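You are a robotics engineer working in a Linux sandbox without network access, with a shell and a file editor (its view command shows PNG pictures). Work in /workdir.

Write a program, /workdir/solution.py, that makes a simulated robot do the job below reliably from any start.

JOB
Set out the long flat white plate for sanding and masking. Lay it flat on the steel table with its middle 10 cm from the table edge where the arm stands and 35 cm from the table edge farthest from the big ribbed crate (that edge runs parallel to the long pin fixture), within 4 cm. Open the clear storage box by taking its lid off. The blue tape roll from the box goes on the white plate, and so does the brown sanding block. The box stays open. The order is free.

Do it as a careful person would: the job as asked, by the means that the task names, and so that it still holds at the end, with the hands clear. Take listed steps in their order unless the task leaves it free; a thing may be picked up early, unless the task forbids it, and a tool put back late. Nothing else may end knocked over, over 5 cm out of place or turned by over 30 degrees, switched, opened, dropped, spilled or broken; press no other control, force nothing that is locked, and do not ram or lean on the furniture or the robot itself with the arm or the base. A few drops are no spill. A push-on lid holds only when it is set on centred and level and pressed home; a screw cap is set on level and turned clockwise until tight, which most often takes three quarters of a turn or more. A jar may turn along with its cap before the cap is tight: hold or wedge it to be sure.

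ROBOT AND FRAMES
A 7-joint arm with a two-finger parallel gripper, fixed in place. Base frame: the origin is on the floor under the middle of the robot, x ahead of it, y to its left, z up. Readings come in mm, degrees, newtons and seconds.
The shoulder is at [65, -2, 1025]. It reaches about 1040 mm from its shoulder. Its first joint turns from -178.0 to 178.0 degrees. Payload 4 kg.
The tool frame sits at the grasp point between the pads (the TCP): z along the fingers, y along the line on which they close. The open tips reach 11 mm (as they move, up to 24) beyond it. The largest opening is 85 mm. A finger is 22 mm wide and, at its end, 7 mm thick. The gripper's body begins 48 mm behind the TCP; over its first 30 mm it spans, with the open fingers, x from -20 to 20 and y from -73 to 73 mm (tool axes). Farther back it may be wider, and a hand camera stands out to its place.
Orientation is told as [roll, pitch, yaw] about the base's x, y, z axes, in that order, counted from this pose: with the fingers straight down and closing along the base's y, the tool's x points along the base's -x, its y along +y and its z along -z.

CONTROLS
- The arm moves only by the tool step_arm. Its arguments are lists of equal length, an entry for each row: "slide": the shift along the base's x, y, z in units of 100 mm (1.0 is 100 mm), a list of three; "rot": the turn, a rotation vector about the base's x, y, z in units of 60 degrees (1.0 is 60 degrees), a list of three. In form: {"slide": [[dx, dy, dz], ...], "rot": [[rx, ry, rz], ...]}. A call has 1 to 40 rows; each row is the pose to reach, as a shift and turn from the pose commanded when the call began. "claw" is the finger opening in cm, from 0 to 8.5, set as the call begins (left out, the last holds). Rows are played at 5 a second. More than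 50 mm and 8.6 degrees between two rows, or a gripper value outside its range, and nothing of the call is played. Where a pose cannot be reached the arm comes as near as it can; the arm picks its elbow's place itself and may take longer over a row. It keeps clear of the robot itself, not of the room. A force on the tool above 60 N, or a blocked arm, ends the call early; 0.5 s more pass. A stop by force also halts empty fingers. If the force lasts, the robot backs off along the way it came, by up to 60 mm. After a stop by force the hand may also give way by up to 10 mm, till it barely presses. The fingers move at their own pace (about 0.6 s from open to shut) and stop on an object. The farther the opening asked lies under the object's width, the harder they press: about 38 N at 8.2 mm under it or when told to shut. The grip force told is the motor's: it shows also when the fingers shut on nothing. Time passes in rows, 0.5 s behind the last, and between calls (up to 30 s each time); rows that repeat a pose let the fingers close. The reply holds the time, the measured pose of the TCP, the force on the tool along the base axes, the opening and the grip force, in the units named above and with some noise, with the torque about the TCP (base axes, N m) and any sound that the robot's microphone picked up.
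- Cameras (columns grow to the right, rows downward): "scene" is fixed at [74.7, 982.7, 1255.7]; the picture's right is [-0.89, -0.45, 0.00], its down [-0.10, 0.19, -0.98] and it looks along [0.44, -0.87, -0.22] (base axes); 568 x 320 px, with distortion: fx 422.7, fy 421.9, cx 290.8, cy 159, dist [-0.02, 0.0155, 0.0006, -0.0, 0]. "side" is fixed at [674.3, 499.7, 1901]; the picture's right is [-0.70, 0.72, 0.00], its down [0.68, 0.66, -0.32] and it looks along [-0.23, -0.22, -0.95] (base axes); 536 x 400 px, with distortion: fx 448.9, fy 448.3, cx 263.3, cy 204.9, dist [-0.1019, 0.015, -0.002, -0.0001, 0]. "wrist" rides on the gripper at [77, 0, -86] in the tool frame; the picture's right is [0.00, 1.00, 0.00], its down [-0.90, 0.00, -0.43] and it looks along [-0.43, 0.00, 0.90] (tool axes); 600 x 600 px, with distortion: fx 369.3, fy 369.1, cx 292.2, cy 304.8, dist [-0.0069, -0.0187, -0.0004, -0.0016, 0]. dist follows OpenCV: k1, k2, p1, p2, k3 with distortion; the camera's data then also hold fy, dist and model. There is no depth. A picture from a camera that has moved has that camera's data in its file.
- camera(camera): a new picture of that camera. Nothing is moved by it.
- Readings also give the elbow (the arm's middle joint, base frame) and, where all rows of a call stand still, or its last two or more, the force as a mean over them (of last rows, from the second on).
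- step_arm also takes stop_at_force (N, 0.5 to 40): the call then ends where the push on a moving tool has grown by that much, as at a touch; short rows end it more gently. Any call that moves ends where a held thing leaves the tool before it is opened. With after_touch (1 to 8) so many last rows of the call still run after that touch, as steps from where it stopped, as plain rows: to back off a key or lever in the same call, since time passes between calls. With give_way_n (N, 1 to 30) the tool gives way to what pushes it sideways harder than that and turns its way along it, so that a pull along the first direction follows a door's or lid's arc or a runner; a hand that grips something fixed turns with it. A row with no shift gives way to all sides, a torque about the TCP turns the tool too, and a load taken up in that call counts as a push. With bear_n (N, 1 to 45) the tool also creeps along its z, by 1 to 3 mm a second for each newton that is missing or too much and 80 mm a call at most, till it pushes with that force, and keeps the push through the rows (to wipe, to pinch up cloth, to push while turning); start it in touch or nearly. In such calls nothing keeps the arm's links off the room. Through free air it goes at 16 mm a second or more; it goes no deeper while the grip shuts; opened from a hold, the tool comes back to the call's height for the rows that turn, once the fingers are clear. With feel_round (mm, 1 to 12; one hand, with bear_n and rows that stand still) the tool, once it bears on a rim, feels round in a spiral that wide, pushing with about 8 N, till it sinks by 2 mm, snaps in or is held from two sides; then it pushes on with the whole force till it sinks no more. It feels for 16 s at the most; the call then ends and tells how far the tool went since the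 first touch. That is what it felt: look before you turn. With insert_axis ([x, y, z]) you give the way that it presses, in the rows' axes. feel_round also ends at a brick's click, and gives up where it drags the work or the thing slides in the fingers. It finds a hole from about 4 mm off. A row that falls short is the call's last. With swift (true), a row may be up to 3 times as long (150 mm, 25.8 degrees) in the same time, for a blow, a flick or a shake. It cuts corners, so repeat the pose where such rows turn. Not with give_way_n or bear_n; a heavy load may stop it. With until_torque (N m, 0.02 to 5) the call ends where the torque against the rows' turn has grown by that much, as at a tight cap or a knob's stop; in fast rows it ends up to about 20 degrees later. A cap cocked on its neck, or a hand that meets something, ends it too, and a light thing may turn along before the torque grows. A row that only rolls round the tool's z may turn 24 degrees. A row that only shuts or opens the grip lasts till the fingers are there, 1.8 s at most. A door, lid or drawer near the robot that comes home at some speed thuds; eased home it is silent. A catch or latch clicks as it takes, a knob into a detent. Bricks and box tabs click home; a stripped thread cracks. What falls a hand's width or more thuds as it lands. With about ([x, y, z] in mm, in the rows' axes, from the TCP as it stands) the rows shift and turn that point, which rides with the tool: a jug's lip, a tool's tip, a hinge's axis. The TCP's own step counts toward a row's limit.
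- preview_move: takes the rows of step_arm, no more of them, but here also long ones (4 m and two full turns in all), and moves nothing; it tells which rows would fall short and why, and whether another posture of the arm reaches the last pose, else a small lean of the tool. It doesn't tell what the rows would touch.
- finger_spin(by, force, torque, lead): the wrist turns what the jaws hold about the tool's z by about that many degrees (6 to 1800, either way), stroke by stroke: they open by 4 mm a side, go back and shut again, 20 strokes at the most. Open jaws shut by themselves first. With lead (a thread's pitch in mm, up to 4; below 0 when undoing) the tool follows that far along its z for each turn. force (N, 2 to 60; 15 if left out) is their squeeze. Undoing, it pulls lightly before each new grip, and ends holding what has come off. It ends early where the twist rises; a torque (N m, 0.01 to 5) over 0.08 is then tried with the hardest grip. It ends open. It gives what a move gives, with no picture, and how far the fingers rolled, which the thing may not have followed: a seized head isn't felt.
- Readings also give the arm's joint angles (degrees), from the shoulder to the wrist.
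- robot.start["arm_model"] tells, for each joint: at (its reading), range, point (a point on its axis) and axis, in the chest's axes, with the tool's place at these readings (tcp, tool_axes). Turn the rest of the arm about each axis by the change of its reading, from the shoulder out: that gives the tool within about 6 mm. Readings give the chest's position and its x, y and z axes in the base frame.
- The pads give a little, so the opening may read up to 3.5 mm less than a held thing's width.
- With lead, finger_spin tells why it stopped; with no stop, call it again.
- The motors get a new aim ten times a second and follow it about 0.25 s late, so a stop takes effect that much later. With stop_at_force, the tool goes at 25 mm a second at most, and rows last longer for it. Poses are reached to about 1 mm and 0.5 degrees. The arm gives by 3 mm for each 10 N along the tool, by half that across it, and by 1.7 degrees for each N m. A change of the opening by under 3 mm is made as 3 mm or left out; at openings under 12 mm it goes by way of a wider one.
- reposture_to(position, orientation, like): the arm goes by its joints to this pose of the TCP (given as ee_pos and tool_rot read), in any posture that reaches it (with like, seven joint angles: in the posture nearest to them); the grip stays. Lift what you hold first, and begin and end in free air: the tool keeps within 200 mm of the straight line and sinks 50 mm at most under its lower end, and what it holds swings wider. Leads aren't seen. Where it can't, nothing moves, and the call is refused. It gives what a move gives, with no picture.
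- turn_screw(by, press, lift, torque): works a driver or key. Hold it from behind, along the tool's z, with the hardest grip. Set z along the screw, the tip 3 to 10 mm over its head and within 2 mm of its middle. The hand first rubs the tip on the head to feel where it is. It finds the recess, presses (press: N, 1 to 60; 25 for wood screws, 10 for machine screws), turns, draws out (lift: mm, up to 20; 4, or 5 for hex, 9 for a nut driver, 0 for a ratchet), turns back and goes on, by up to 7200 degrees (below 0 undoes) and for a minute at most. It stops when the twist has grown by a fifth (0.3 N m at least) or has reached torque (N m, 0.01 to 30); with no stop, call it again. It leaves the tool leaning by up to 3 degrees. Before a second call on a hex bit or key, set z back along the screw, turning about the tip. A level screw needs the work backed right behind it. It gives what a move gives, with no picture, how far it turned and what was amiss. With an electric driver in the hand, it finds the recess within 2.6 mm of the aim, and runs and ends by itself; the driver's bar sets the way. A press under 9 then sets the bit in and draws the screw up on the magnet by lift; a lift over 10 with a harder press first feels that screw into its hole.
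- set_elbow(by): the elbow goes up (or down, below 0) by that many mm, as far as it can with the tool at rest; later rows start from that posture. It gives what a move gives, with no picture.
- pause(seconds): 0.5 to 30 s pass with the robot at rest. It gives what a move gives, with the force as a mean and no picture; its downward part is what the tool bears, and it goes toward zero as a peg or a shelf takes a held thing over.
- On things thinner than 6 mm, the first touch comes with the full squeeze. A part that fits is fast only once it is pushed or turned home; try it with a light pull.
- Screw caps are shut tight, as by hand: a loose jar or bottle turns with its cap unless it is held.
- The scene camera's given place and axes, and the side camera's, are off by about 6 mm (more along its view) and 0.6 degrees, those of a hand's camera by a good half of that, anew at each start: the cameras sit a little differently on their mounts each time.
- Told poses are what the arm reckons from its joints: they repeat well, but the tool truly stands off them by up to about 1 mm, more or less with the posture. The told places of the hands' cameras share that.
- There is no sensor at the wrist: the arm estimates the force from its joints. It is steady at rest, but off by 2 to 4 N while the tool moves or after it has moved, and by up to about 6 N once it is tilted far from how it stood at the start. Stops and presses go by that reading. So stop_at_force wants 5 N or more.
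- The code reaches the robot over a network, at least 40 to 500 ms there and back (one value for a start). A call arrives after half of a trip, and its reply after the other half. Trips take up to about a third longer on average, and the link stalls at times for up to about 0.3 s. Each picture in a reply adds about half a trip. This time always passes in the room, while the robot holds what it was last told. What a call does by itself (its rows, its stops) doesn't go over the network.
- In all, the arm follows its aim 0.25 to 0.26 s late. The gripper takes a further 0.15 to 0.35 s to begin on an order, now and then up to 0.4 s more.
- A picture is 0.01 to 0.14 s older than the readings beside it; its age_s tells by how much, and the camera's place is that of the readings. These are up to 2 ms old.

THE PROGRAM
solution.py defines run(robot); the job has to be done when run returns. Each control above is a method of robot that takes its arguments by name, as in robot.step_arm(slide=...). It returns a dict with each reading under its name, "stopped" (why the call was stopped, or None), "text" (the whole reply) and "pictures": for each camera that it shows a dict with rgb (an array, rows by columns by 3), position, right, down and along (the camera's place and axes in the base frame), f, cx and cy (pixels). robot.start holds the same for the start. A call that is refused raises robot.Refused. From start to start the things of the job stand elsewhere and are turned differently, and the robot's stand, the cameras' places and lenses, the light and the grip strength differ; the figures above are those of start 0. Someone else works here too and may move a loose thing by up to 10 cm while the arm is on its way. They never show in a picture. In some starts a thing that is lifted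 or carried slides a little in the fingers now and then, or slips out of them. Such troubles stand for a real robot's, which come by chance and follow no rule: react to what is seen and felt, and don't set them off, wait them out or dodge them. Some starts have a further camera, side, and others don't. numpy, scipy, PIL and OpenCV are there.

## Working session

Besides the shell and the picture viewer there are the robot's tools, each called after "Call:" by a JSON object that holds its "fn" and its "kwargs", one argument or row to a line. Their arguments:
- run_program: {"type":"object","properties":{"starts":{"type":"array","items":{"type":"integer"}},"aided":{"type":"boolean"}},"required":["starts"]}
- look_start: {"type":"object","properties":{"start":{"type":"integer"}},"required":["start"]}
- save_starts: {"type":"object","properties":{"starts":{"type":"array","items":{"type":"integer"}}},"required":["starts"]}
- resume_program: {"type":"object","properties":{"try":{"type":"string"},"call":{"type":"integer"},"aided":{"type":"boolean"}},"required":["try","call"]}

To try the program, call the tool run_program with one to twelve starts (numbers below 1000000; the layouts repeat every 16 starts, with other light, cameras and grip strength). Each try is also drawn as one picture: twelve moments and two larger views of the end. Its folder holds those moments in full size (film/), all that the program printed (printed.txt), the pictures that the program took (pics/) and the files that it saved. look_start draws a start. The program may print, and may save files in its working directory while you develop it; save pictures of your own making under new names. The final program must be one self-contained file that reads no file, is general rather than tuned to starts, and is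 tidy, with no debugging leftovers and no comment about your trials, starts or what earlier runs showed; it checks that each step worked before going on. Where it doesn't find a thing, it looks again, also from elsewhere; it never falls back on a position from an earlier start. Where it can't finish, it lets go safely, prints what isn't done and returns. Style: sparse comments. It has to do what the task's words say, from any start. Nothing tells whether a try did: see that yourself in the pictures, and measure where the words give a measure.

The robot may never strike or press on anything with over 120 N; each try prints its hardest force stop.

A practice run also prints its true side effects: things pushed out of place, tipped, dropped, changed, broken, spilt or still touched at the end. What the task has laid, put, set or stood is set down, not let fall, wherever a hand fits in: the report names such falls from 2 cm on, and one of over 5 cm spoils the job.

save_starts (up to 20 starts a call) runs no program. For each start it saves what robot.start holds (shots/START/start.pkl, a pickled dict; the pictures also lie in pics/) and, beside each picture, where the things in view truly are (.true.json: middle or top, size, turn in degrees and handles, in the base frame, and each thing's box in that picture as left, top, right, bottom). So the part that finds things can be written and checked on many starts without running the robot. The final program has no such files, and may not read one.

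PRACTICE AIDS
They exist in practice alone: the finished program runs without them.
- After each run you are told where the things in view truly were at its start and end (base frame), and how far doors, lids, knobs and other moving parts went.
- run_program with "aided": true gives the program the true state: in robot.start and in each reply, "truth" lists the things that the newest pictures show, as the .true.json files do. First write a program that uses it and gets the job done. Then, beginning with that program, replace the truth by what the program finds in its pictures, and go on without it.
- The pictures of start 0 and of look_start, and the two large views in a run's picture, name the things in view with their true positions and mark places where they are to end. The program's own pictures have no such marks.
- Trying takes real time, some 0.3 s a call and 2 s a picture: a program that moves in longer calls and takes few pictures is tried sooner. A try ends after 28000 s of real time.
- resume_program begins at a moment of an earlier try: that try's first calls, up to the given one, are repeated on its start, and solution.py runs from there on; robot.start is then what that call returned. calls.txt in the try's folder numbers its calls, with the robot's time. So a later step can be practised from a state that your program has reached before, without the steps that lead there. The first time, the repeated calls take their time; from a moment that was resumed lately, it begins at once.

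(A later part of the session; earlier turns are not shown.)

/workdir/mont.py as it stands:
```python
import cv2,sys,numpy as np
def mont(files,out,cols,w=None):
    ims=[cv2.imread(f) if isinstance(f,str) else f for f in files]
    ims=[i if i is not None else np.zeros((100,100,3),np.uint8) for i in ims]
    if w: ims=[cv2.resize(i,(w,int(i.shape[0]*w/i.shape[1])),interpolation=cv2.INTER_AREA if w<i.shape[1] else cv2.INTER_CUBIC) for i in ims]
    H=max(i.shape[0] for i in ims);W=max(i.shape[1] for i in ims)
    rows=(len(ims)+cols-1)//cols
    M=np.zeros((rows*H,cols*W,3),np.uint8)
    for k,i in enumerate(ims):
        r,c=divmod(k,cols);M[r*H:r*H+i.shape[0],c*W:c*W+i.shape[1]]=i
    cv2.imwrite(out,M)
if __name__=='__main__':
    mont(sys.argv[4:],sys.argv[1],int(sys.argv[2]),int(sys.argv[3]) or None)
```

Call:
{"fn": "run_program", "kwargs": {
  "starts": [0],
  "aided": true
}}

```text
start 0: the program ran to its end; ended at 12 s after 15 calls; force stops 0; side effects: none; picture: runs/003_start0/film.png
truly, at the start (base frame, mm): flat white plate middle [620.0, 206.0, 1038.0], turned 180.0 degrees; bare table strip top [370.0, 245.0, 900.0], turned 180.0 degrees; clear storage box middle [642.0, 211.0, 963.0], turned -174.0 degrees; tape roll middle [651.0, 319.0, 990.0], turned 180.0 degrees; sanding block middle [360.0, 226.0, 933.0], turned 180.0 degrees; steel parts dish middle [360.0, 226.0, 921.0], turned 180.0 degrees
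truly, at the end (base frame, mm): flat white plate middle [620.0, 206.0, 1038.0], turned 180.0 degrees; bare table strip top [370.0, 245.0, 900.0], turned 180.0 degrees; clear storage box middle [642.0, 211.0, 963.0], turned -174.0 degrees; tape roll middle [651.0, 319.0, 990.0], turned 180.0 degrees; sanding block middle [360.0, 226.0, 933.0], turned 180.0 degrees; sealed pack of bushes middle [631.0, 318.0, 941.0], turned -174.0 degrees; steel parts dish middle [360.0, 226.0, 921.0], turned 180.0 degrees; storage box lid middle [642.0, 211.0, 1026.0], turned -174.0 degrees; sealed pack of bushes middle [642.0, 211.0, 947.0], turned -174.0 degrees; label roll middle [676.0, 130.0, 960.0], turned -174.0 degrees
1]
grip_width: 85.0
grasp_force: 0.1
joint angles: [70.1, 8.2, -0.5, 60.0, 0.0, 111.7, 109.4]
elbow: [85.9, 55.1, 1440.8]
chest position: [-0.1, 0.0, 1024.8]
chest axes: [[1.0, 0.0, 0.0], [0.0, 1.0, 0.0], [0.0, 0.0, 1.0]]
refused (330, 300, 1400) (0, 0, 0) it found no way there; nothing moved
refused (380, 600, 1350) (0, 0, 30) it found no way there; nothing moved
refused (450, 250, 1350) (0, -15, 0) it found no way there; nothing moved
refused (400, 100, 1400) (0, 0, 90) it found no way there; nothing moved
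refused (400, 100, 1400) (0, 0, 180) it found no way there; nothing moved
refused (400, 400, 1400) (0, 0, 180) it found no way there; nothing moved
-- rep ['stopped', 'text', 'time', 'ee_pos', 'tool_rot', 'force', 'ft_torque', 'grip_width', 'grasp_force', 'joint angles', 'elbow', 'chest position', 'chest axes', 'truth', 'pictures'] []
time: 5.8
ee_pos: [480.0, 329.5, 1070.2]
tool_rot: [-0.1, 0.0, 0.1]
force: [-0.6, 0.4, -0.4]
ft_torque: [-0.06, -0.12, -0.05]
grip_width: 85.0
grasp_force: 0.0
joint angles: [35.8, 31.7, -4.4, 59.1, 2.3, 89.4, 140.5]
elbow: [242.1, 125.1, 1383.0]
chest position: [-0.1, 0.0, 1024.8]
chest axes: [[1.0, -0.0001, 0.0], [0.0001, 1.0, 0.0], [0.0, 0.0, 1.0]]
-- cam ['stopped', 'text', 'taken', 'truth', 'pictures'] ['wrist']
taken
-- rep ['stopped', 'text', 'time', 'ee_pos', 'tool_rot', 'force', 'ft_torque', 'grip_width', 'grasp_force', 'joint angles', 'elbow', 'chest position', 'chest axes', 'truth', 'pictures'] []
time: 9.7
ee_pos: [439.7, 329.9, 1050.8]
tool_rot: [-0.1, -45.0, 0.2]
force: [1.2, -4.1, 0.1]
ft_torque: [0.2, 0.09, 0.29]
grip_width: 85.0
grasp_force: 0.1
joint angles: [67.8, 13.5, 5.0, 108.0, 54.0, 49.5, 83.5]
elbow: [102.0, 89.1, 1434.0]
chest position: [-0.1, 0.0, 1024.8]
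chest axes: [[1.0, 0.0, 0.0], [0.0, 1.0, 0.0], [0.0, 0.0, 1.0]]
-- cam ['stopped', 'text', 'taken', 'truth', 'pictures'] ['wrist']
taken
-- rep ['stopped', 'text', 'time', 'ee_pos', 'tool_rot', 'force', 'ft_torque', 'grip_width', 'grasp_force', 'joint angles', 'elbow', 'chest position', 'chest axes', 'truth', 'pictures'] []
time: 12.0
ee_pos: [449.9, 470.8, 1040.3]
tool_rot: [0.0, -55.1, -10.0]
force: [0.6, -3.8, -0.4]
ft_torque: [0.27, -0.22, 0.25]
grip_width: 85.0
grasp_force: 0.0
joint angles: [90.1, 38.6, 27.0, 80.7, 44.3, 60.7, 78.6]
elbow: [65.1, 265.1, 1351.9]
chest position: [-0.1, 0.0, 1024.8]
chest axes: [[1.0, 0.0001, 0.0], [-0.0001, 1.0, 0.0], [0.0, 0.0, 1.0]]
-- cam ['stopped', 'text', 'taken', 'truth', 'pictures'] ['wrist']
taken
```

```bash
cd /workdir; ls -R runs/003_start0 | head -60; head -c 5000 runs/003_start0/printed.txt; cat runs/003_start0/calls.txt; python3 mont.py v/a.png 3 0 $(ls runs/003_start0/pics/*wrist.png | tail -3)
```

```text
runs/003_start0:
calls.txt
film
film.png
pics
printed.txt
solution.py

runs/003_start0/film:
00_0s.png
01_0s.png
02_6s.png
03_6s.png
04_6s.png
05_6s.png
06_12s.png
07_12s.png
08_12s.png
09_12s.png
10_12s.png
11_12s.png

runs/003_start0/pics:
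000_scene.json
000_scene.png
000_side.json
000_side.png
000_wrist.json
000_wrist.png
012_wrist.json
012_wrist.png
014_wrist.json
014_wrist.png
017_wrist.json
017_wrist.png
['Refused', 'start']
[{'name': 'flat white plate', 'centre': [620.0, 206.0, 1038.0], 'size': [460.0, 76.0, 6.0], 'yaw': 180.0, 'tilt': 0, 'foot_top_z': [1035.0, 1041.0]}, {'name': 'bare table strip', 'top': [370.0, 245.0, 900.0], 'size': [256.0, 1200.0], 'yaw': 180.0}, {'name': 'clear storage box', 'centre': [642.0, 211.0, 963.0], 'size': [207.0, 353.0, 126.0], 'yaw': -174.0, 'tilt': 0, 'foot_top_z': [900.0, 1026.0]}, {'name': 'tape roll', 'centre': [651.0, 319.0, 990.0], 'size': [76.0, 72.0, 24.0], 'yaw': 180.0, 'tilt': 0, 'foot_top_z': [978.0, 1002.0]}, {'name': 'sanding block', 'centre': [360.0, 226.0, 933.0], 'size': [110.0, 62.0, 30.0], 'yaw': 180.0, 'tilt': 0, 'foot_top_z': [918.0, 948.0]}, {'name': 'steel parts dish', 'centre': [360.0, 226.0, 921.0], 'size': [150.0, 146.0, 42.0], 'yaw': 180.0, 'tilt': 0, 'foot_top_z': [900.0, 942.0]}]
-- up ['stopped', 'text', 'time', 'ee_pos', 'tool_rot', 'force', 'ft_torque', 'grip_width', 'grasp_force', 'joint angles', 'elbow', "joints allow a turn about the tool's z of", 'chest position', 'chest axes', 'truth', 'pictures'] []
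time: 1.0
ee_pos: [175.5, 332.7, 1248.1]
tool_rot: [0.2, 0.0, 0.0]
force: [1.1, 0.6, -0.9]
ft_torque: [-0.09, 0.18, -0.02]
grip_width: 85.0
grasp_force: 0.0
joint angles: [70.1, 8.1, -0.5, 60.2, 0.0, 111.5, 109.3]
elbow: [85.0, 54.0, 1441.1]
joints allow a turn about the tool's z of: [290.0, -70.0]
chest position: [-0.1, 0.0, 1024.8]
chest axes: [[1.0, 0.0, 0.0], [0.0, 1.0, 0.0], [0.0, 0.0, 1.0]]
0.3711674213409424
-- prev ['stopped', 'text', 'would fall short', 'truth', 'pictures'] []
would fall short: row 1 (row 1: joint 6 at its end (1 is at the shoulder); short by 313.0 mm and 1.0 degrees; no clear posture reaches the last pose from here)
-- pause ['stopped', 'text', 'time', 'ee_pos', 'tool_rot', 'force', 'mean force', 'ft_torque', 'grip_width', 'grasp_force', 'joint angles', 'elbow', 'chest position', 'chest axes', 'truth', 'pictures'] []
time: 2.3
ee_pos: [176.4, 332.5, 1248.2]
tool_rot: [0.1, 0.0, 0.0]
force: [1.4, 0.7, -1.1]
mean force: [1.26, 0.7, -1.11]
ft_torque: [-0.14, 0.19, -0.01]
grip_width: 85.0
grasp_force: 0.1
joint angles: [70.1, 8.2, -0.5, 60.0, 0.0, 111.7, 109.4]
elbow: [85.9, 55.1, 1440.8]
chest position: [-0.1, 0.0, 1024.8]
chest axes: [[1.0, 0.0, 0.0], [0.0, 1.0, 0.0], [0.0, 0.0, 1.0]]
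refused (330, 300, 1400) (0, 0, 0) it found no way there; nothing moved
refused (380, 600, 1350) (0, 0, 30) it found no way there; nothing moved
refused (450, 250, 1350) (0, -15, 0) it found no way there; nothing moved
refused (400, 100, 1400) (0, 0, 90) it found no way there; nothing moved
refused (400, 100, 1400) (0, 0, 180) it found no way there; nothing moved
refused (400, 400, 1400) (0, 0, 180) it found no way there; nothing moved
-- rep ['stopped', 'text', 'time', 'ee_pos', 'tool_rot', 'force', 'ft_torque', 'grip_width', 'grasp_force', 'joint angles', 'elbow', 'chest position', 'chest axes', 'truth', 'pictures'] []
time: 5.8
ee_pos: [480.0, 329.5, 1070.2]
tool_rot: [-0.1, 0.0, 0.1]
force: [-0.6, 0.4, -0.4]
ft_torque: [-0.06, -0.12, -0.05]
grip_width: 85.0
grasp_force: 0.0
joint angles: [35.8, 31.7, -4.4, 59.1, 2.3, 89.4, 140.5]
elbow: [242.1, 125.1, 1383.0]
chest position: [-0.1, 0.0, 1024.8]
chest axes: [[1.0, -0.0001, 0.0], [0.0001, 1.0, 0.0], [0.0, 0.0, 1.0]]
-- cam ['stopped', 'text', 'taken', 'truth', 'pictures'] ['wrist']
taken
-- rep ['stopped', 'text', 'time', 'ee_pos', 'tool_rot', 'force', 'ft_torque', 'grip_width', 'grasp_force', 'joint angles', 'elbow', 'chest position', 'chest axes', 'truth', 'pictures'] []
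time: 9.7
ee_pos: [439.7, 329.9, 1050.8]
tool_rot: [-0.1, -45.0, 0.2]
force: [1.2, -4.1, 0.1]
ft_torque: [0.2, 0.09, 0.29]
grip_width: 85.0
grasp_force: 0.1
joint angles: [67.8, 13.5, 5.0, 108.0, 54.0, 49.5, 83.5]
elbow: [102.0, 89.1, 1434.0]
chest position: [-0.1, 0.0, 1024.8]
chest axes: [[1.0, 0.0, 0.0], [0.0, 1.0, 0.0], [0.0, 0.0, 1.0]]
-- cam ['stopped', 'text', 'taken', 'truth', 'pictures'] ['wrist']
taken
-- rep ['stopped', 'text', 'time', 'ee_pos', 'tool_rot', 'force', 'ft_torque', 'grip_width', 'grasp_force', 'joint angles', 'elbow', 'chest position', 'chest axes', 'truth', 'pictures'] []
time: 12.0
ee_pos: [449.9, 470.8, 1040.3]
tool_rot: [0.0, -55.1, -10.0]
force: [0.6, -3.8, -0.4]
ft_torque: [0.27, -0.22, 0.25]
grip_width: 85.0
grasp_force: 0.0
joint angles: [90.1, 38.6, 27.0, 80.7, 44.3, 60.7, 78.6]
elbow: [65.1, 265.1, 1351.9]
chest position: [-0.1, 0.0, 1024.8]
chest axes: [[1.0, 0.0001, 0.0], [-0.0001, 1.0, 0.0], [0.0, 0.0, 1.0]]
-- cam ['stopped', 'text', 'taken', 'truth', 'pictures'] ['wrist']
taken
1 1.0 s step_arm
2 1.2 s preview_move
3 2.3 s pause
4 5.8 s reposture_to
5 5.9 s camera
6 9.7 s reposture_to
7 9.8 s camera
8 12.0 s reposture_to
9 12.2 s camera
```

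View /workdir/v/a.png

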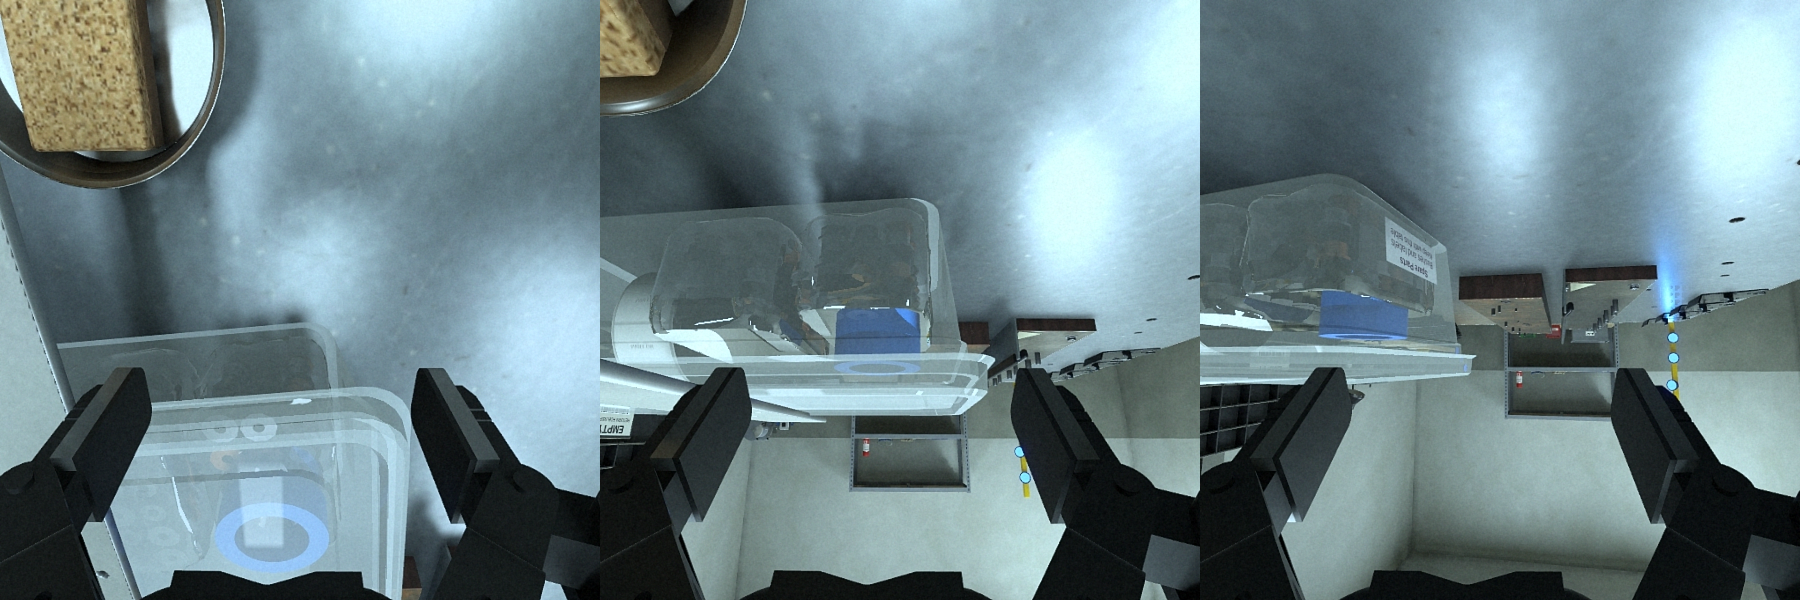

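View /workdir/runs/003_start0/film.png

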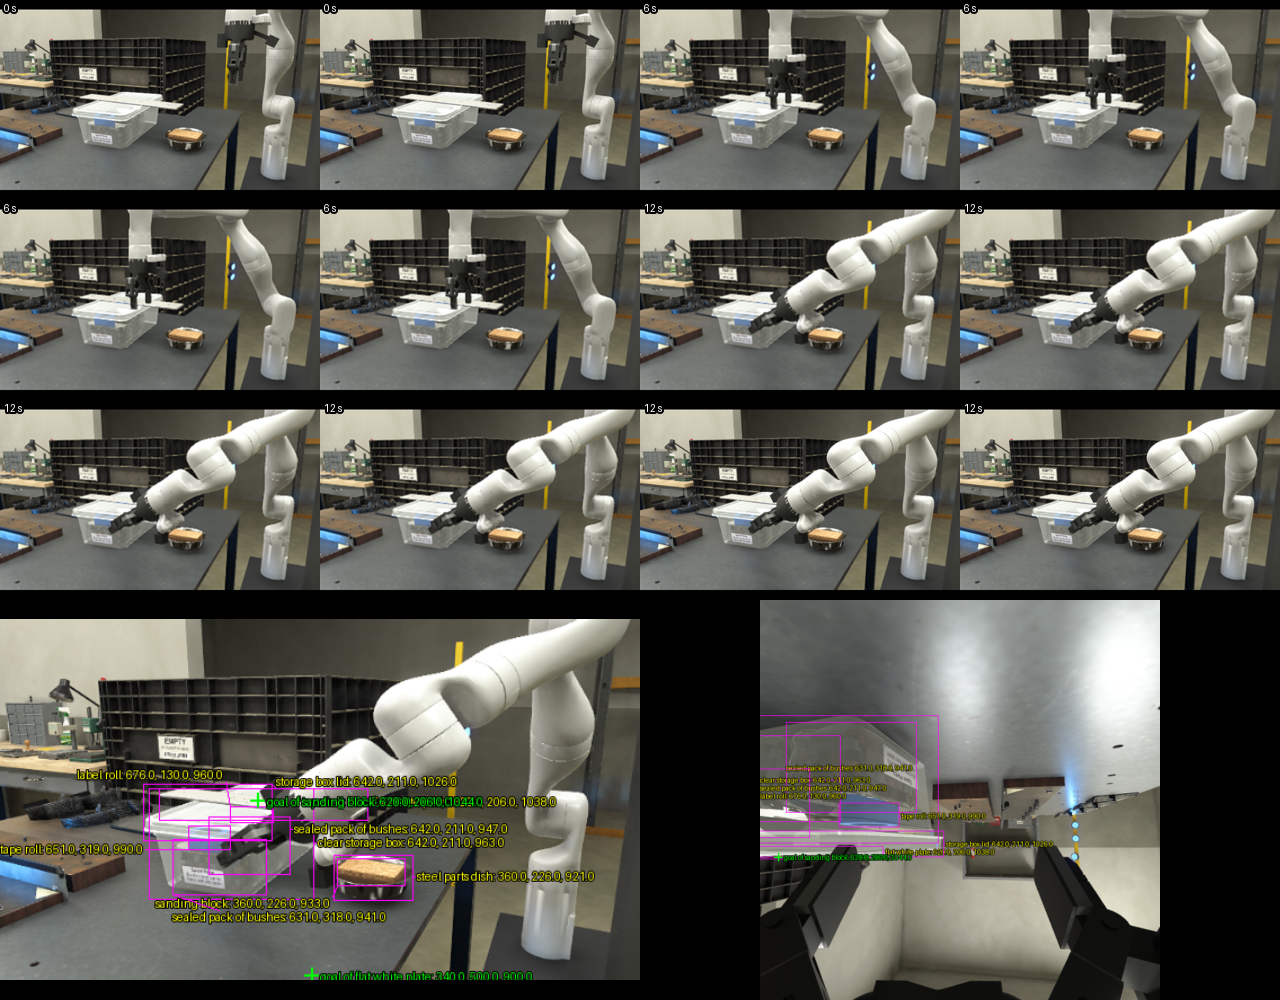

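```bash
cd /workdir; python3 - <<'E'
import cv2
from mont import mont
ims=[]
for n,(x0,y0,x1,y1) in [('012',(240,360,440,520)),('014',(220,300,420,460)),('017',(110,280,310,440))]:
    i=cv2.imread(f'runs/003_start0/pics/{n}_wrist.png')[y0:y1,x0:x1]
    ims.append(cv2.resize(i,None,fx=4.5,fy=4.5,interpolation=cv2.INTER_CUBIC))
mont(ims,'v/a.png',2)
E
cat > kin.py <<'E'
import numpy as np,pickle
from scipy.spatial.transform import Rotation as Rot
R0=np.diag([-1.,1,-1])
def rpy2R(r): return Rot.from_euler('xyz',r,degrees=True).as_matrix()@R0
def R2rpy(R): return Rot.from_matrix(R@R0.T).as_euler('xyz',degrees=True)
def rod(a,t):
    K=np.array([[0,-a[2],a[1]],[a[2],0,-a[0]],[-a[1],a[0],0]])
    return np.eye(3)+np.sin(t)*K+(1-np.cos(t))*K@K
class Kin:
    def __init__(s,st):
        m=st['arm_model'];C=np.array(st['chest axes']).T;c=np.array(st['chest position'])
        s.q0=np.array(m['at']);s.lim=np.array(m['range'])
        s.pt=np.array(m['point'])@C.T+c;s.ax=np.array(m['axis'])@C.T;s.ax/=np.linalg.norm(s.ax,axis=1)[:,None]
        s.tcp=C@np.array(m['tcp'])+c;s.R=C@np.array(m['tool_axes']).T
    def fk(s,q):
        R=np.eye(3);t=np.zeros(3);P=[];A=[]
        for i in range(7):
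            P.append(R@s.pt[i]+t);A.append(R@s.ax[i])
            Ri=rod(s.ax[i],np.radians(q[i]-s.q0[i]));t=t+R@(s.pt[i]-Ri@s.pt[i]);R=R@Ri
        return R@s.tcp+t,R@s.R,np.array(P),np.array(A)
if __name__=='__main__':
    st=pickle.load(open('shots/0/start.pkl','rb'));k=Kin(st)
    for q in ([35.8, 31.7, -4.4, 59.1, 2.3, 89.4, 140.5],[67.8, 13.5, 5.0, 108.0, 54.0, 49.5, 83.5],[90.1, 38.6, 27.0, 80.7, 44.3, 60.7, 78.6],[0]*7,[0,30,0,60,0,90,0]):
        p,R,P,A=k.fk(q);print(p.round(1),R2rpy(R).round(1));print(P.round(1))
E
python3 kin.py
```

```text
[ 479.6  329.6 1069.8] [-0.1  0.1  0.1]
[[  59.9   -0.   896.4]
 [  63.1   -4.4 1024.8]
 [ 156.4   55.1 1203.8]
 [ 242.1  124.7 1383. ]
 [ 398.7  262.2 1380.6]
 [ 480.3  329.8 1379.3]
 [ 479.8  329.7 1211.8]]
[ 440.2  329.1 1050.5] [ -0.1 -45.    0.1]
[[  59.9   -0.   896.4]
 [  64.9   -2.1 1024.8]
 [  89.3   41.  1229.4]
 [ 102.2   89.4 1433.8]
 [ 179.5  249.6 1324.9]
 [ 221.5  329.5 1269.6]
 [ 339.8  329.2 1150.9]]
[ 450.3  470.5 1040.1] [ -0.1 -55.1  -9.9]
[[  59.9   -0.   896.4]
 [  65.3   -0.  1024.8]
 [  71.5  131.2 1189.3]
 [  65.6  264.8 1351.8]
 [ 153.1  431.4 1262. ]
 [ 200.3  514.9 1217.1]
 [ 335.5  490.8 1121.2]]
[6.0000e+01 1.3000e+00 2.0694e+03] [-180.    0.   -0.]
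[[ 5.9900e+01 -0.0000e+00  8.9640e+02]
 [ 5.9900e+01 -5.4000e+00  1.0248e+03]
 [ 5.9900e+01 -1.1800e+01  1.2352e+03]
 [ 5.9900e+01 -5.3000e+00  1.4456e+03]
 [ 5.9900e+01  1.0000e+00  1.6540e+03]
 [ 5.9900e+01  1.1000e+00  1.7599e+03]
 [ 6.0000e+01  1.3000e+00  1.9274e+03]]
[ 584.5    1.1 1079.7] [  0.  -0. 180.]
[[ 5.9900e+01 -0.0000e+00  8.9640e+02]
 [ 5.9900e+01 -5.4000e+00  1.0248e+03]
 [ 1.6510e+02 -1.1800e+01  1.2070e+03]
 [ 2.7030e+02 -5.4000e+00  1.3892e+03]
 [ 4.7870e+02  8.0000e-01  1.3891e+03]
 [ 5.8460e+02  9.0000e-01  1.3892e+03]
 [ 5.8460e+02  1.1000e+00  1.2217e+03]]
```

View /workdir/v/a.png

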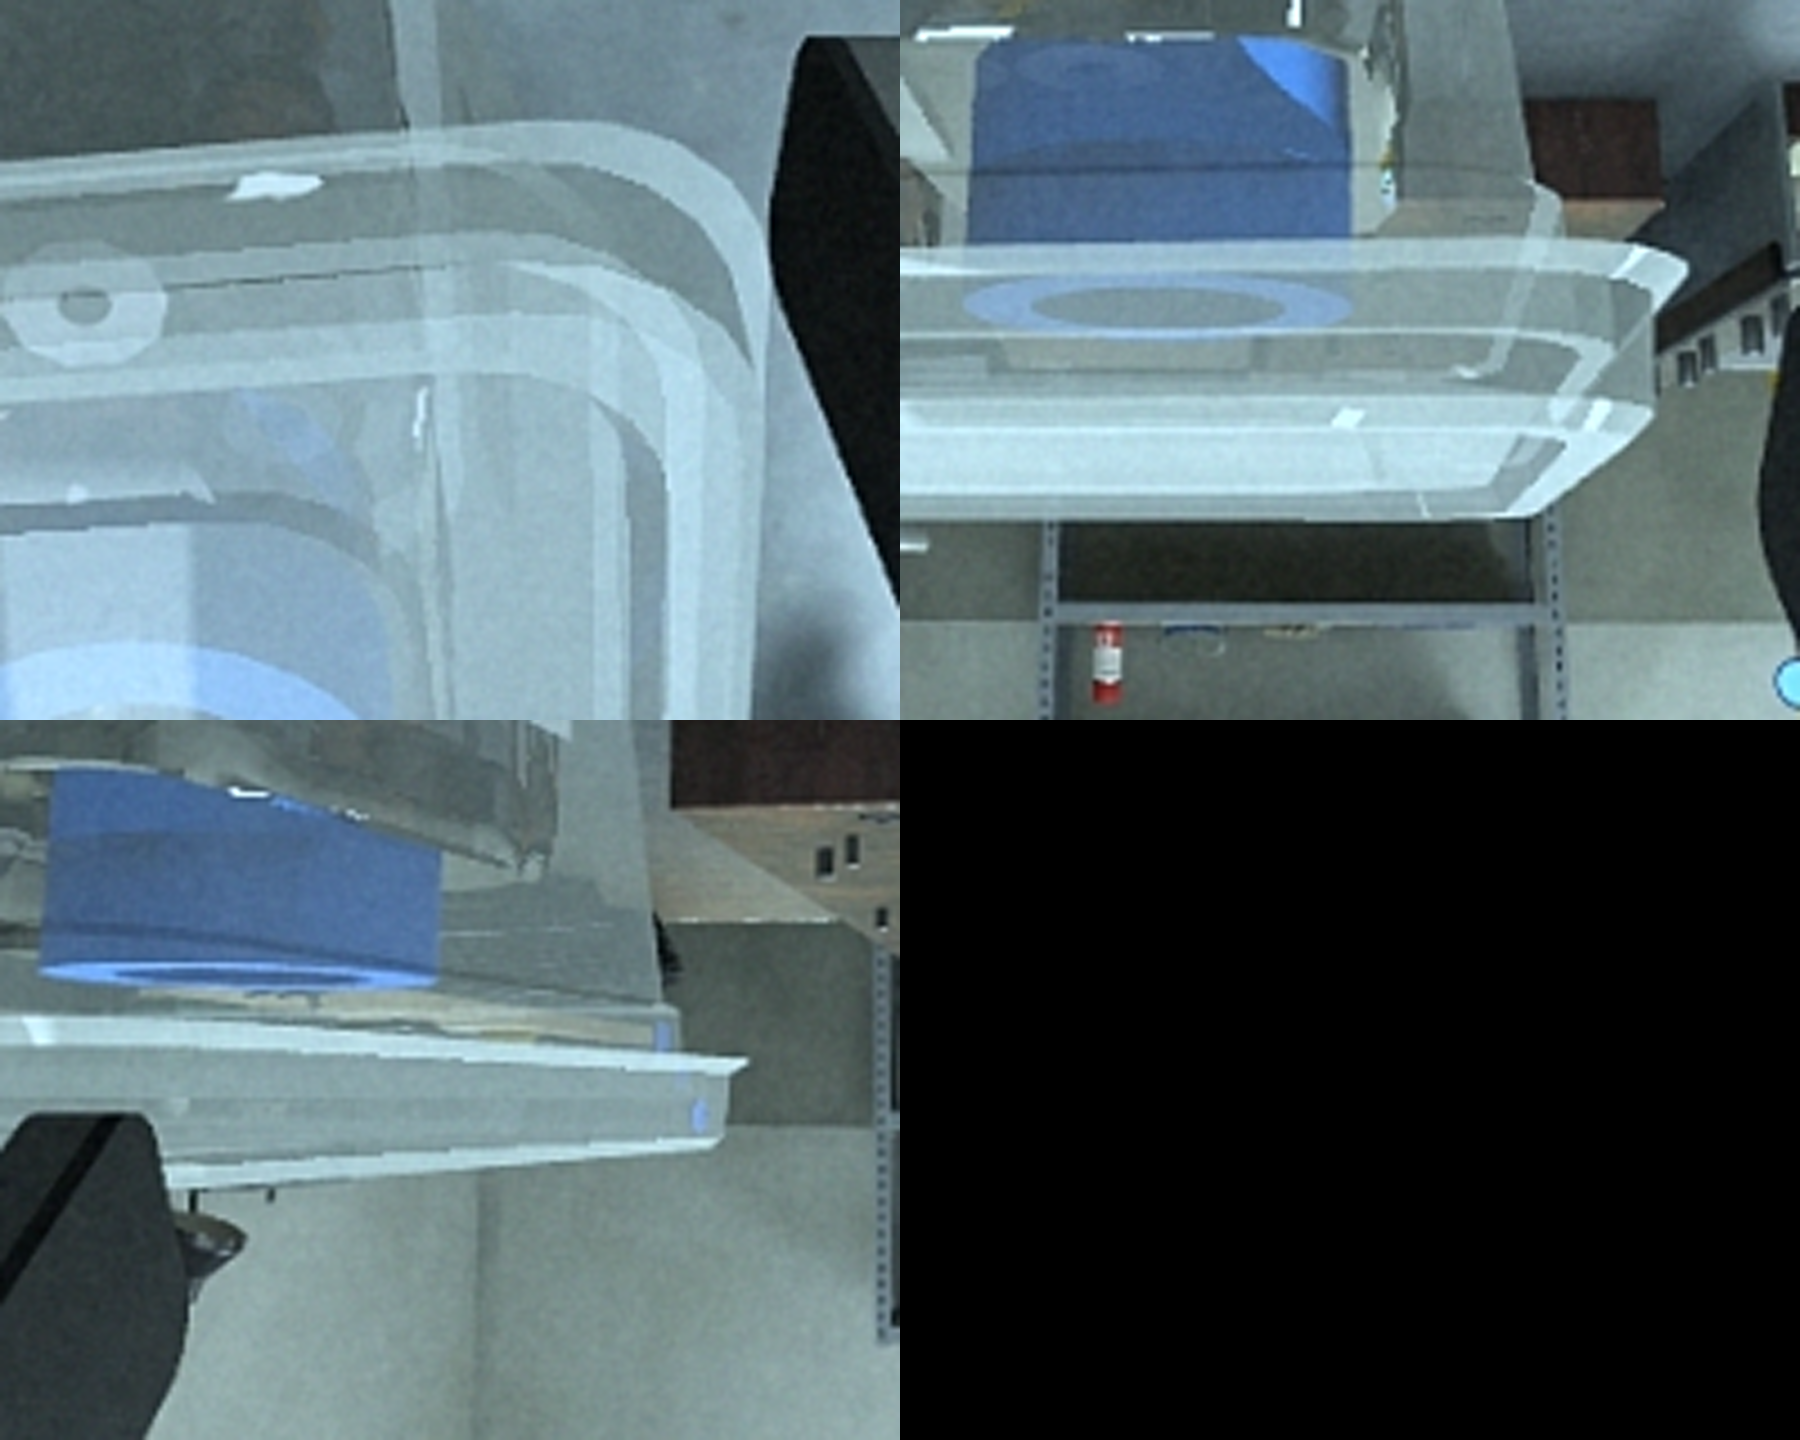

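```bash
cd /workdir; cat > lib0.py <<'E'
import numpy as np, time, pickle
from scipy.spatial.transform import Rotation as Rot
R0=np.diag([-1.,1,-1])
def rpy2R(r): return Rot.from_euler('xyz',r,degrees=True).as_matrix()@R0
def R2rpy(R): return Rot.from_matrix(R@R0.T).as_euler('xyz',degrees=True)
def rod(a,t):
    K=np.array([[0,-a[2],a[1]],[a[2],0,-a[0]],[-a[1],a[0],0]])
    return np.eye(3)+np.sin(t)*K+(1-np.cos(t))*K@K
def tool(heading,lean=0,side=0):
    """heading: where the camera stands (deg); lean>0: fingers point toward the camera side"""
    return rod([0,0,1],np.radians(heading))@rod([1,0,0],np.radians(side))@rod([0,1,0],np.radians(-lean))@np.diag([1.,-1,-1])
class Kin:
    def __init__(s,st):
        m=st['arm_model'];C=np.array(st['chest axes']).T;c=np.array(st['chest position'])
        s.q0=np.array(m['at']);s.lim=np.array(m['range'])
        s.pt=np.array(m['point'])@C.T+c;s.ax=np.array(m['axis'])@C.T;s.ax/=np.linalg.norm(s.ax,axis=1)[:,None]
        s.tcp=C@np.array(m['tcp'])+c;s.R=C@np.array(m['tool_axes']).T
    def fk(s,q):
        R=np.eye(3);t=np.zeros(3);P=[];A=[]
        for i in range(7):
            P.append(R@s.pt[i]+t);A.append(R@s.ax[i])
            Ri=rod(s.ax[i],np.radians(q[i]-s.q0[i]));t=t+R@(s.pt[i]-Ri@s.pt[i]);R=R@Ri
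        return R@s.tcp+t,R@s.R,np.array(P),np.array(A)
    def ik(s,p,R,q=None):
        az=np.degrees(np.arctan2(p[1],p[0]-60))
        if q is None:
            h=np.degrees(np.arctan2(-R[0,1]*-1,-R[1,1]))
            q=np.array([az,25,0,60,0,80,(h-az+180)%360-180.])
        q=np.array(q,float)
        for it in range(100):
            pc,Rc,P,A=s.fk(q)
            e=np.r_[(p-pc)/300,Rot.from_matrix(R@Rc.T).as_rotvec()]
            if np.abs(e).max()<1e-3: return q
            J=np.vstack([np.cross(A,pc-P).T/300,A.T])
            dq=J.T@np.linalg.solve(J@J.T+1e-3*np.eye(6),e)
            dq*=min(1,.3/np.abs(dq).max())
            q=np.clip(q+np.degrees(dq),s.lim[:,0]+2,s.lim[:,1]-2)
        return None
class Arm:
    def __init__(s,robot):
        s.robot=robot;s.r=robot.start;s.kin=Kin(robot.start)
    @property
    def p(s): return np.array(s.r['ee_pos'])
    @property
    def R(s): return rpy2R(s.r['tool_rot'])
    def show(s,tag):
        r=s.r;print(tag,'t',r['time'],r['ee_pos'],r['tool_rot'],'F',r['force'],r.get('mean force'),'T',r['ft_torque'],'w',r['grip_width'],r['grasp_force'],'q',r['joint angles'],r['stopped'],[ (k,v) for k,v in r.items() if k not in ('stopped', 'text', 'time', 'ee_pos', 'tool_rot', 'force', 'mean force', 'ft_torque', 'grip_width', 'grasp_force', 'joint angles', 'elbow', 'chest position', 'chest axes', 'truth', 'pictures',"joints allow a turn about the tool's z of",'arm_model')])
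    def jump(s,p,R):
        p=np.array(p,float);q=s.kin.ik(p,R)
        if q is None: print('no ik',p);return False
        try: s.r=s.robot.reposture_to(position=p.tolist(),orientation=R2rpy(R).tolist(),like=q.tolist())
        except s.robot.Refused as e: print('refused',p,e);return False
        s.show('jump');return True
    def line(s,p,R=None,step=30,turn=6,**kw):
        p0,Ra=s.p,s.R
        if R is None:R=Ra
        d=np.array(p,float)-p0;w=Rot.from_matrix(R@Ra.T).as_rotvec()
        n=int(min(40,max(1,np.ceil(np.linalg.norm(d)/step),np.ceil(np.degrees(np.linalg.norm(w))/turn))))
        u=np.arange(1,n+1)/n
        s.r=s.robot.step_arm(slide=(u[:,None]*d/100).tolist(),rot=(u[:,None]*np.degrees(w)/60).tolist(),**kw)
        s.show('line');return s.r['stopped']
    def grip(s,mm):
        s.r=s.robot.step_arm(slide=[[0,0,0]]*3,rot=[[0,0,0]]*3,claw=mm/10);s.show('grip')
    def wait(s,t=.6):
        s.r=s.robot.pause(seconds=t);s.show('wait')
    def cam(s,c='wrist'):
        r=s.robot.camera(camera=c);s.truth={t['name']:t for t in r.get('truth',[])};return r['pictures'][c]
    def tr(s,*names):
        s.cam('side')
        for n in names: print('   TRUE',s.truth.get(n))
E
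cat > exp.py <<'E'
def run(robot):
    a=Arm(robot)
    a.jump((450,330,1300),tool(35,25));a.cam()
    a.jump((450,600,1250),tool(55,25));a.cam()
    a.jump((550,100,1300),tool(10,25));a.cam()
    a.jump((700,250,1300),tool(20,40));a.cam()
    a.jump((620,206,1150),tool(0,0));a.cam()
    a.line((620,206,1070));a.cam()
    a.wait()
    a.line((620,206,1010),step=5,stop_at_force=6);a.cam();a.wait()
    a.line(a.p+(0,0,3));a.grip(0);a.cam()
    a.line(a.p+(0,0,50));a.wait();a.cam();a.tr('flat white plate')
    a.line((400,550,1080),tool(90,0));a.wait();a.cam();a.tr('flat white plate')
    a.line((340,560,940),tool(90,0));a.wait();a.cam()
    a.line((340,560,900),step=5,stop_at_force=6);a.wait();a.tr('flat white plate')
    a.grip(85);a.line(a.p+(0,0,150));a.cam();a.tr('flat white plate')
    # lid profile
    c=np.array([642,211.]);u=np.array([np.cos(np.radians(6)),np.sin(np.radians(6))])
    a.line((560,211,1120),tool(96,0));a.cam();a.grip(0)
    for d in (-20,-70,-85,-92,-100,-108,-116):
        xy=c+u*d
        a.line((*xy,1070));a.line((*xy,1025),step=3,stop_at_force=5);a.wait();print('PROBE',d);a.line((*xy,1070))
    a.tr('storage box lid','clear storage box')
E
cat lib0.py exp.py > solution.py
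```

```text
(no output)
```

Call:
{"fn": "run_program", "kwargs": {
  "starts": [0],
  "aided": true
}}

```text
start 0: the program ran to its end; ended at 80 s after 67 calls; force stops 0; side effects: none; picture: runs/004_start0/film.png
truly, at the start (base frame, mm): flat white plate middle [620.0, 206.0, 1038.0], turned 180.0 degrees; bare table strip top [370.0, 245.0, 900.0], turned 180.0 degrees; clear storage box middle [642.0, 211.0, 963.0], turned -174.0 degrees; tape roll middle [651.0, 319.0, 990.0], turned 180.0 degrees; sanding block middle [360.0, 226.0, 933.0], turned 180.0 degrees; steel parts dish middle [360.0, 226.0, 921.0], turned 180.0 degrees
truly, at the end (base frame, mm): flat white plate middle [625.0, 200.0, 1038.0], turned -176.0 degrees; bare table strip top [370.0, 245.0, 900.0], turned 180.0 degrees; clear storage box middle [642.0, 211.0, 963.0], turned -174.0 degrees; tape roll middle [651.0, 319.0, 990.0], turned 180.0 degrees; sanding block middle [360.0, 226.0, 933.0], turned 180.0 degrees; storage box lid middle [642.0, 211.0, 1026.0], turned -174.0 degrees; sealed pack of bushes middle [642.0, 211.0, 947.0], turned -174.0 degrees; label roll middle [676.0, 130.0, 960.0], turned -174.0 degrees; sealed pack of bushes middle [631.0, 318.0, 941.0], turned -174.0 degrees; steel parts dish middle [360.0, 226.0, 921.0], turned 180.0 degrees
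12.4, 31.1, -19.3, 62.6, 9.9, 87.8, 66.7] None []
PROBE -100
line t 71.1 [542.6, 199.2, 1070.3] [0.0, 0.0, -83.8] F [1.1, 1.8, -0.8] None T [-0.27, 0.13, -0.05] w 0.0 29.2 q [12.3, 31.1, -19.3, 61.8, 9.9, 88.6, 67.0] None []
line t 72.0 [534.5, 200.8, 1069.2] [0.1, -0.1, -83.8] F [0.6, 0.2, 0.8] None T [0.02, -0.03, -0.02] w 0.0 29.0 q [12.4, 30.0, -19.5, 63.8, 9.7, 87.7, 66.4] None []
line t 73.5 [534.4, 200.1, 1065.4] [0.0, -0.1, -83.8] F [1.4, 0.7, -0.9] None T [-0.12, 0.05, 0.02] w 0.0 29.7 q [12.3, 30.1, -19.5, 64.4, 9.7, 87.1, 66.4] stopped in row 4: the force on the tool changed by as much as was asked; the commanded pose now lies on the row's line, as far along as the tool got [('stopped in row 4', "the force on the tool changed by as much as was asked; the commanded pose now lies on the row's line, as far along as the tool got")]
wait t 74.7 [534.5, 200.3, 1065.4] [0.0, -0.1, -83.8] F [1.6, 1.1, -1.0] [1.52, 0.97, -0.92] T [-0.17, 0.08, 0.03] w 0.0 28.5 q [12.3, 30.1, -19.5, 64.4, 9.7, 87.1, 66.4] None []
PROBE -108
line t 75.6 [534.9, 199.8, 1069.8] [0.1, 0.0, -83.8] F [1.0, 0.3, -1.0] None T [-0.04, 0.03, -0.06] w 0.0 29.0 q [12.3, 30.0, -19.5, 63.7, 9.7, 87.8, 66.5] None []
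line t 76.4 [526.3, 198.9, 1070.0] [0.0, -0.1, -83.8] F [1.4, 1.1, -0.7] None T [-0.1, 0.15, -0.04] w 0.0 29.0 q [12.1, 28.8, -19.7, 65.6, 9.4, 87.1, 66.2] None []
line t 77.9 [526.5, 198.7, 1065.3] [0.0, 0.0, -83.8] F [0.0, 0.3, 0.8] None T [-0.05, -0.07, 0.01] w 0.0 27.7 q [12.0, 28.9, -19.7, 66.3, 9.4, 86.3, 66.2] stopped in row 4: the force on the tool changed by as much as was asked; the commanded pose now lies on the row's line, as far along as the tool got [('stopped in row 4', "the force on the tool changed by as much as was asked; the commanded pose now lies on the row's line, as far along as the tool got")]
wait t 79.1 [526.5, 198.8, 1065.3] [0.0, -0.1, -83.8] F [0.1, 0.5, 0.0] [0.16, 0.35, 0.15] T [-0.04, -0.05, 0.01] w 0.0 28.6 q [12.0, 28.9, -19.7, 66.4, 9.4, 86.3, 66.2] None []
PROBE -116
line t 80.0 [526.2, 198.8, 1069.5] [0.0, 0.0, -83.8] F [1.2, 0.9, -2.0] None T [-0.11, 0.15, -0.05] w 0.0 28.7 q [12.1, 28.8, -19.7, 65.7, 9.4, 87.0, 66.2] None []
   TRUE {'name': 'storage box lid', 'centre': [642.0, 211.0, 1026.0], 'size': [224.0, 378.0, 17.0], 'yaw': -174.0, 'tilt': 0, 'foot_top_z': [1018.0, 1035.0]}
   TRUE {'name': 'clear storage box', 'centre': [642.0, 211.0, 963.0], 'size': [207.0, 353.0, 126.0], 'yaw': -174.0, 'tilt': 0, 'foot_top_z': [900.0, 1026.0]}
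```

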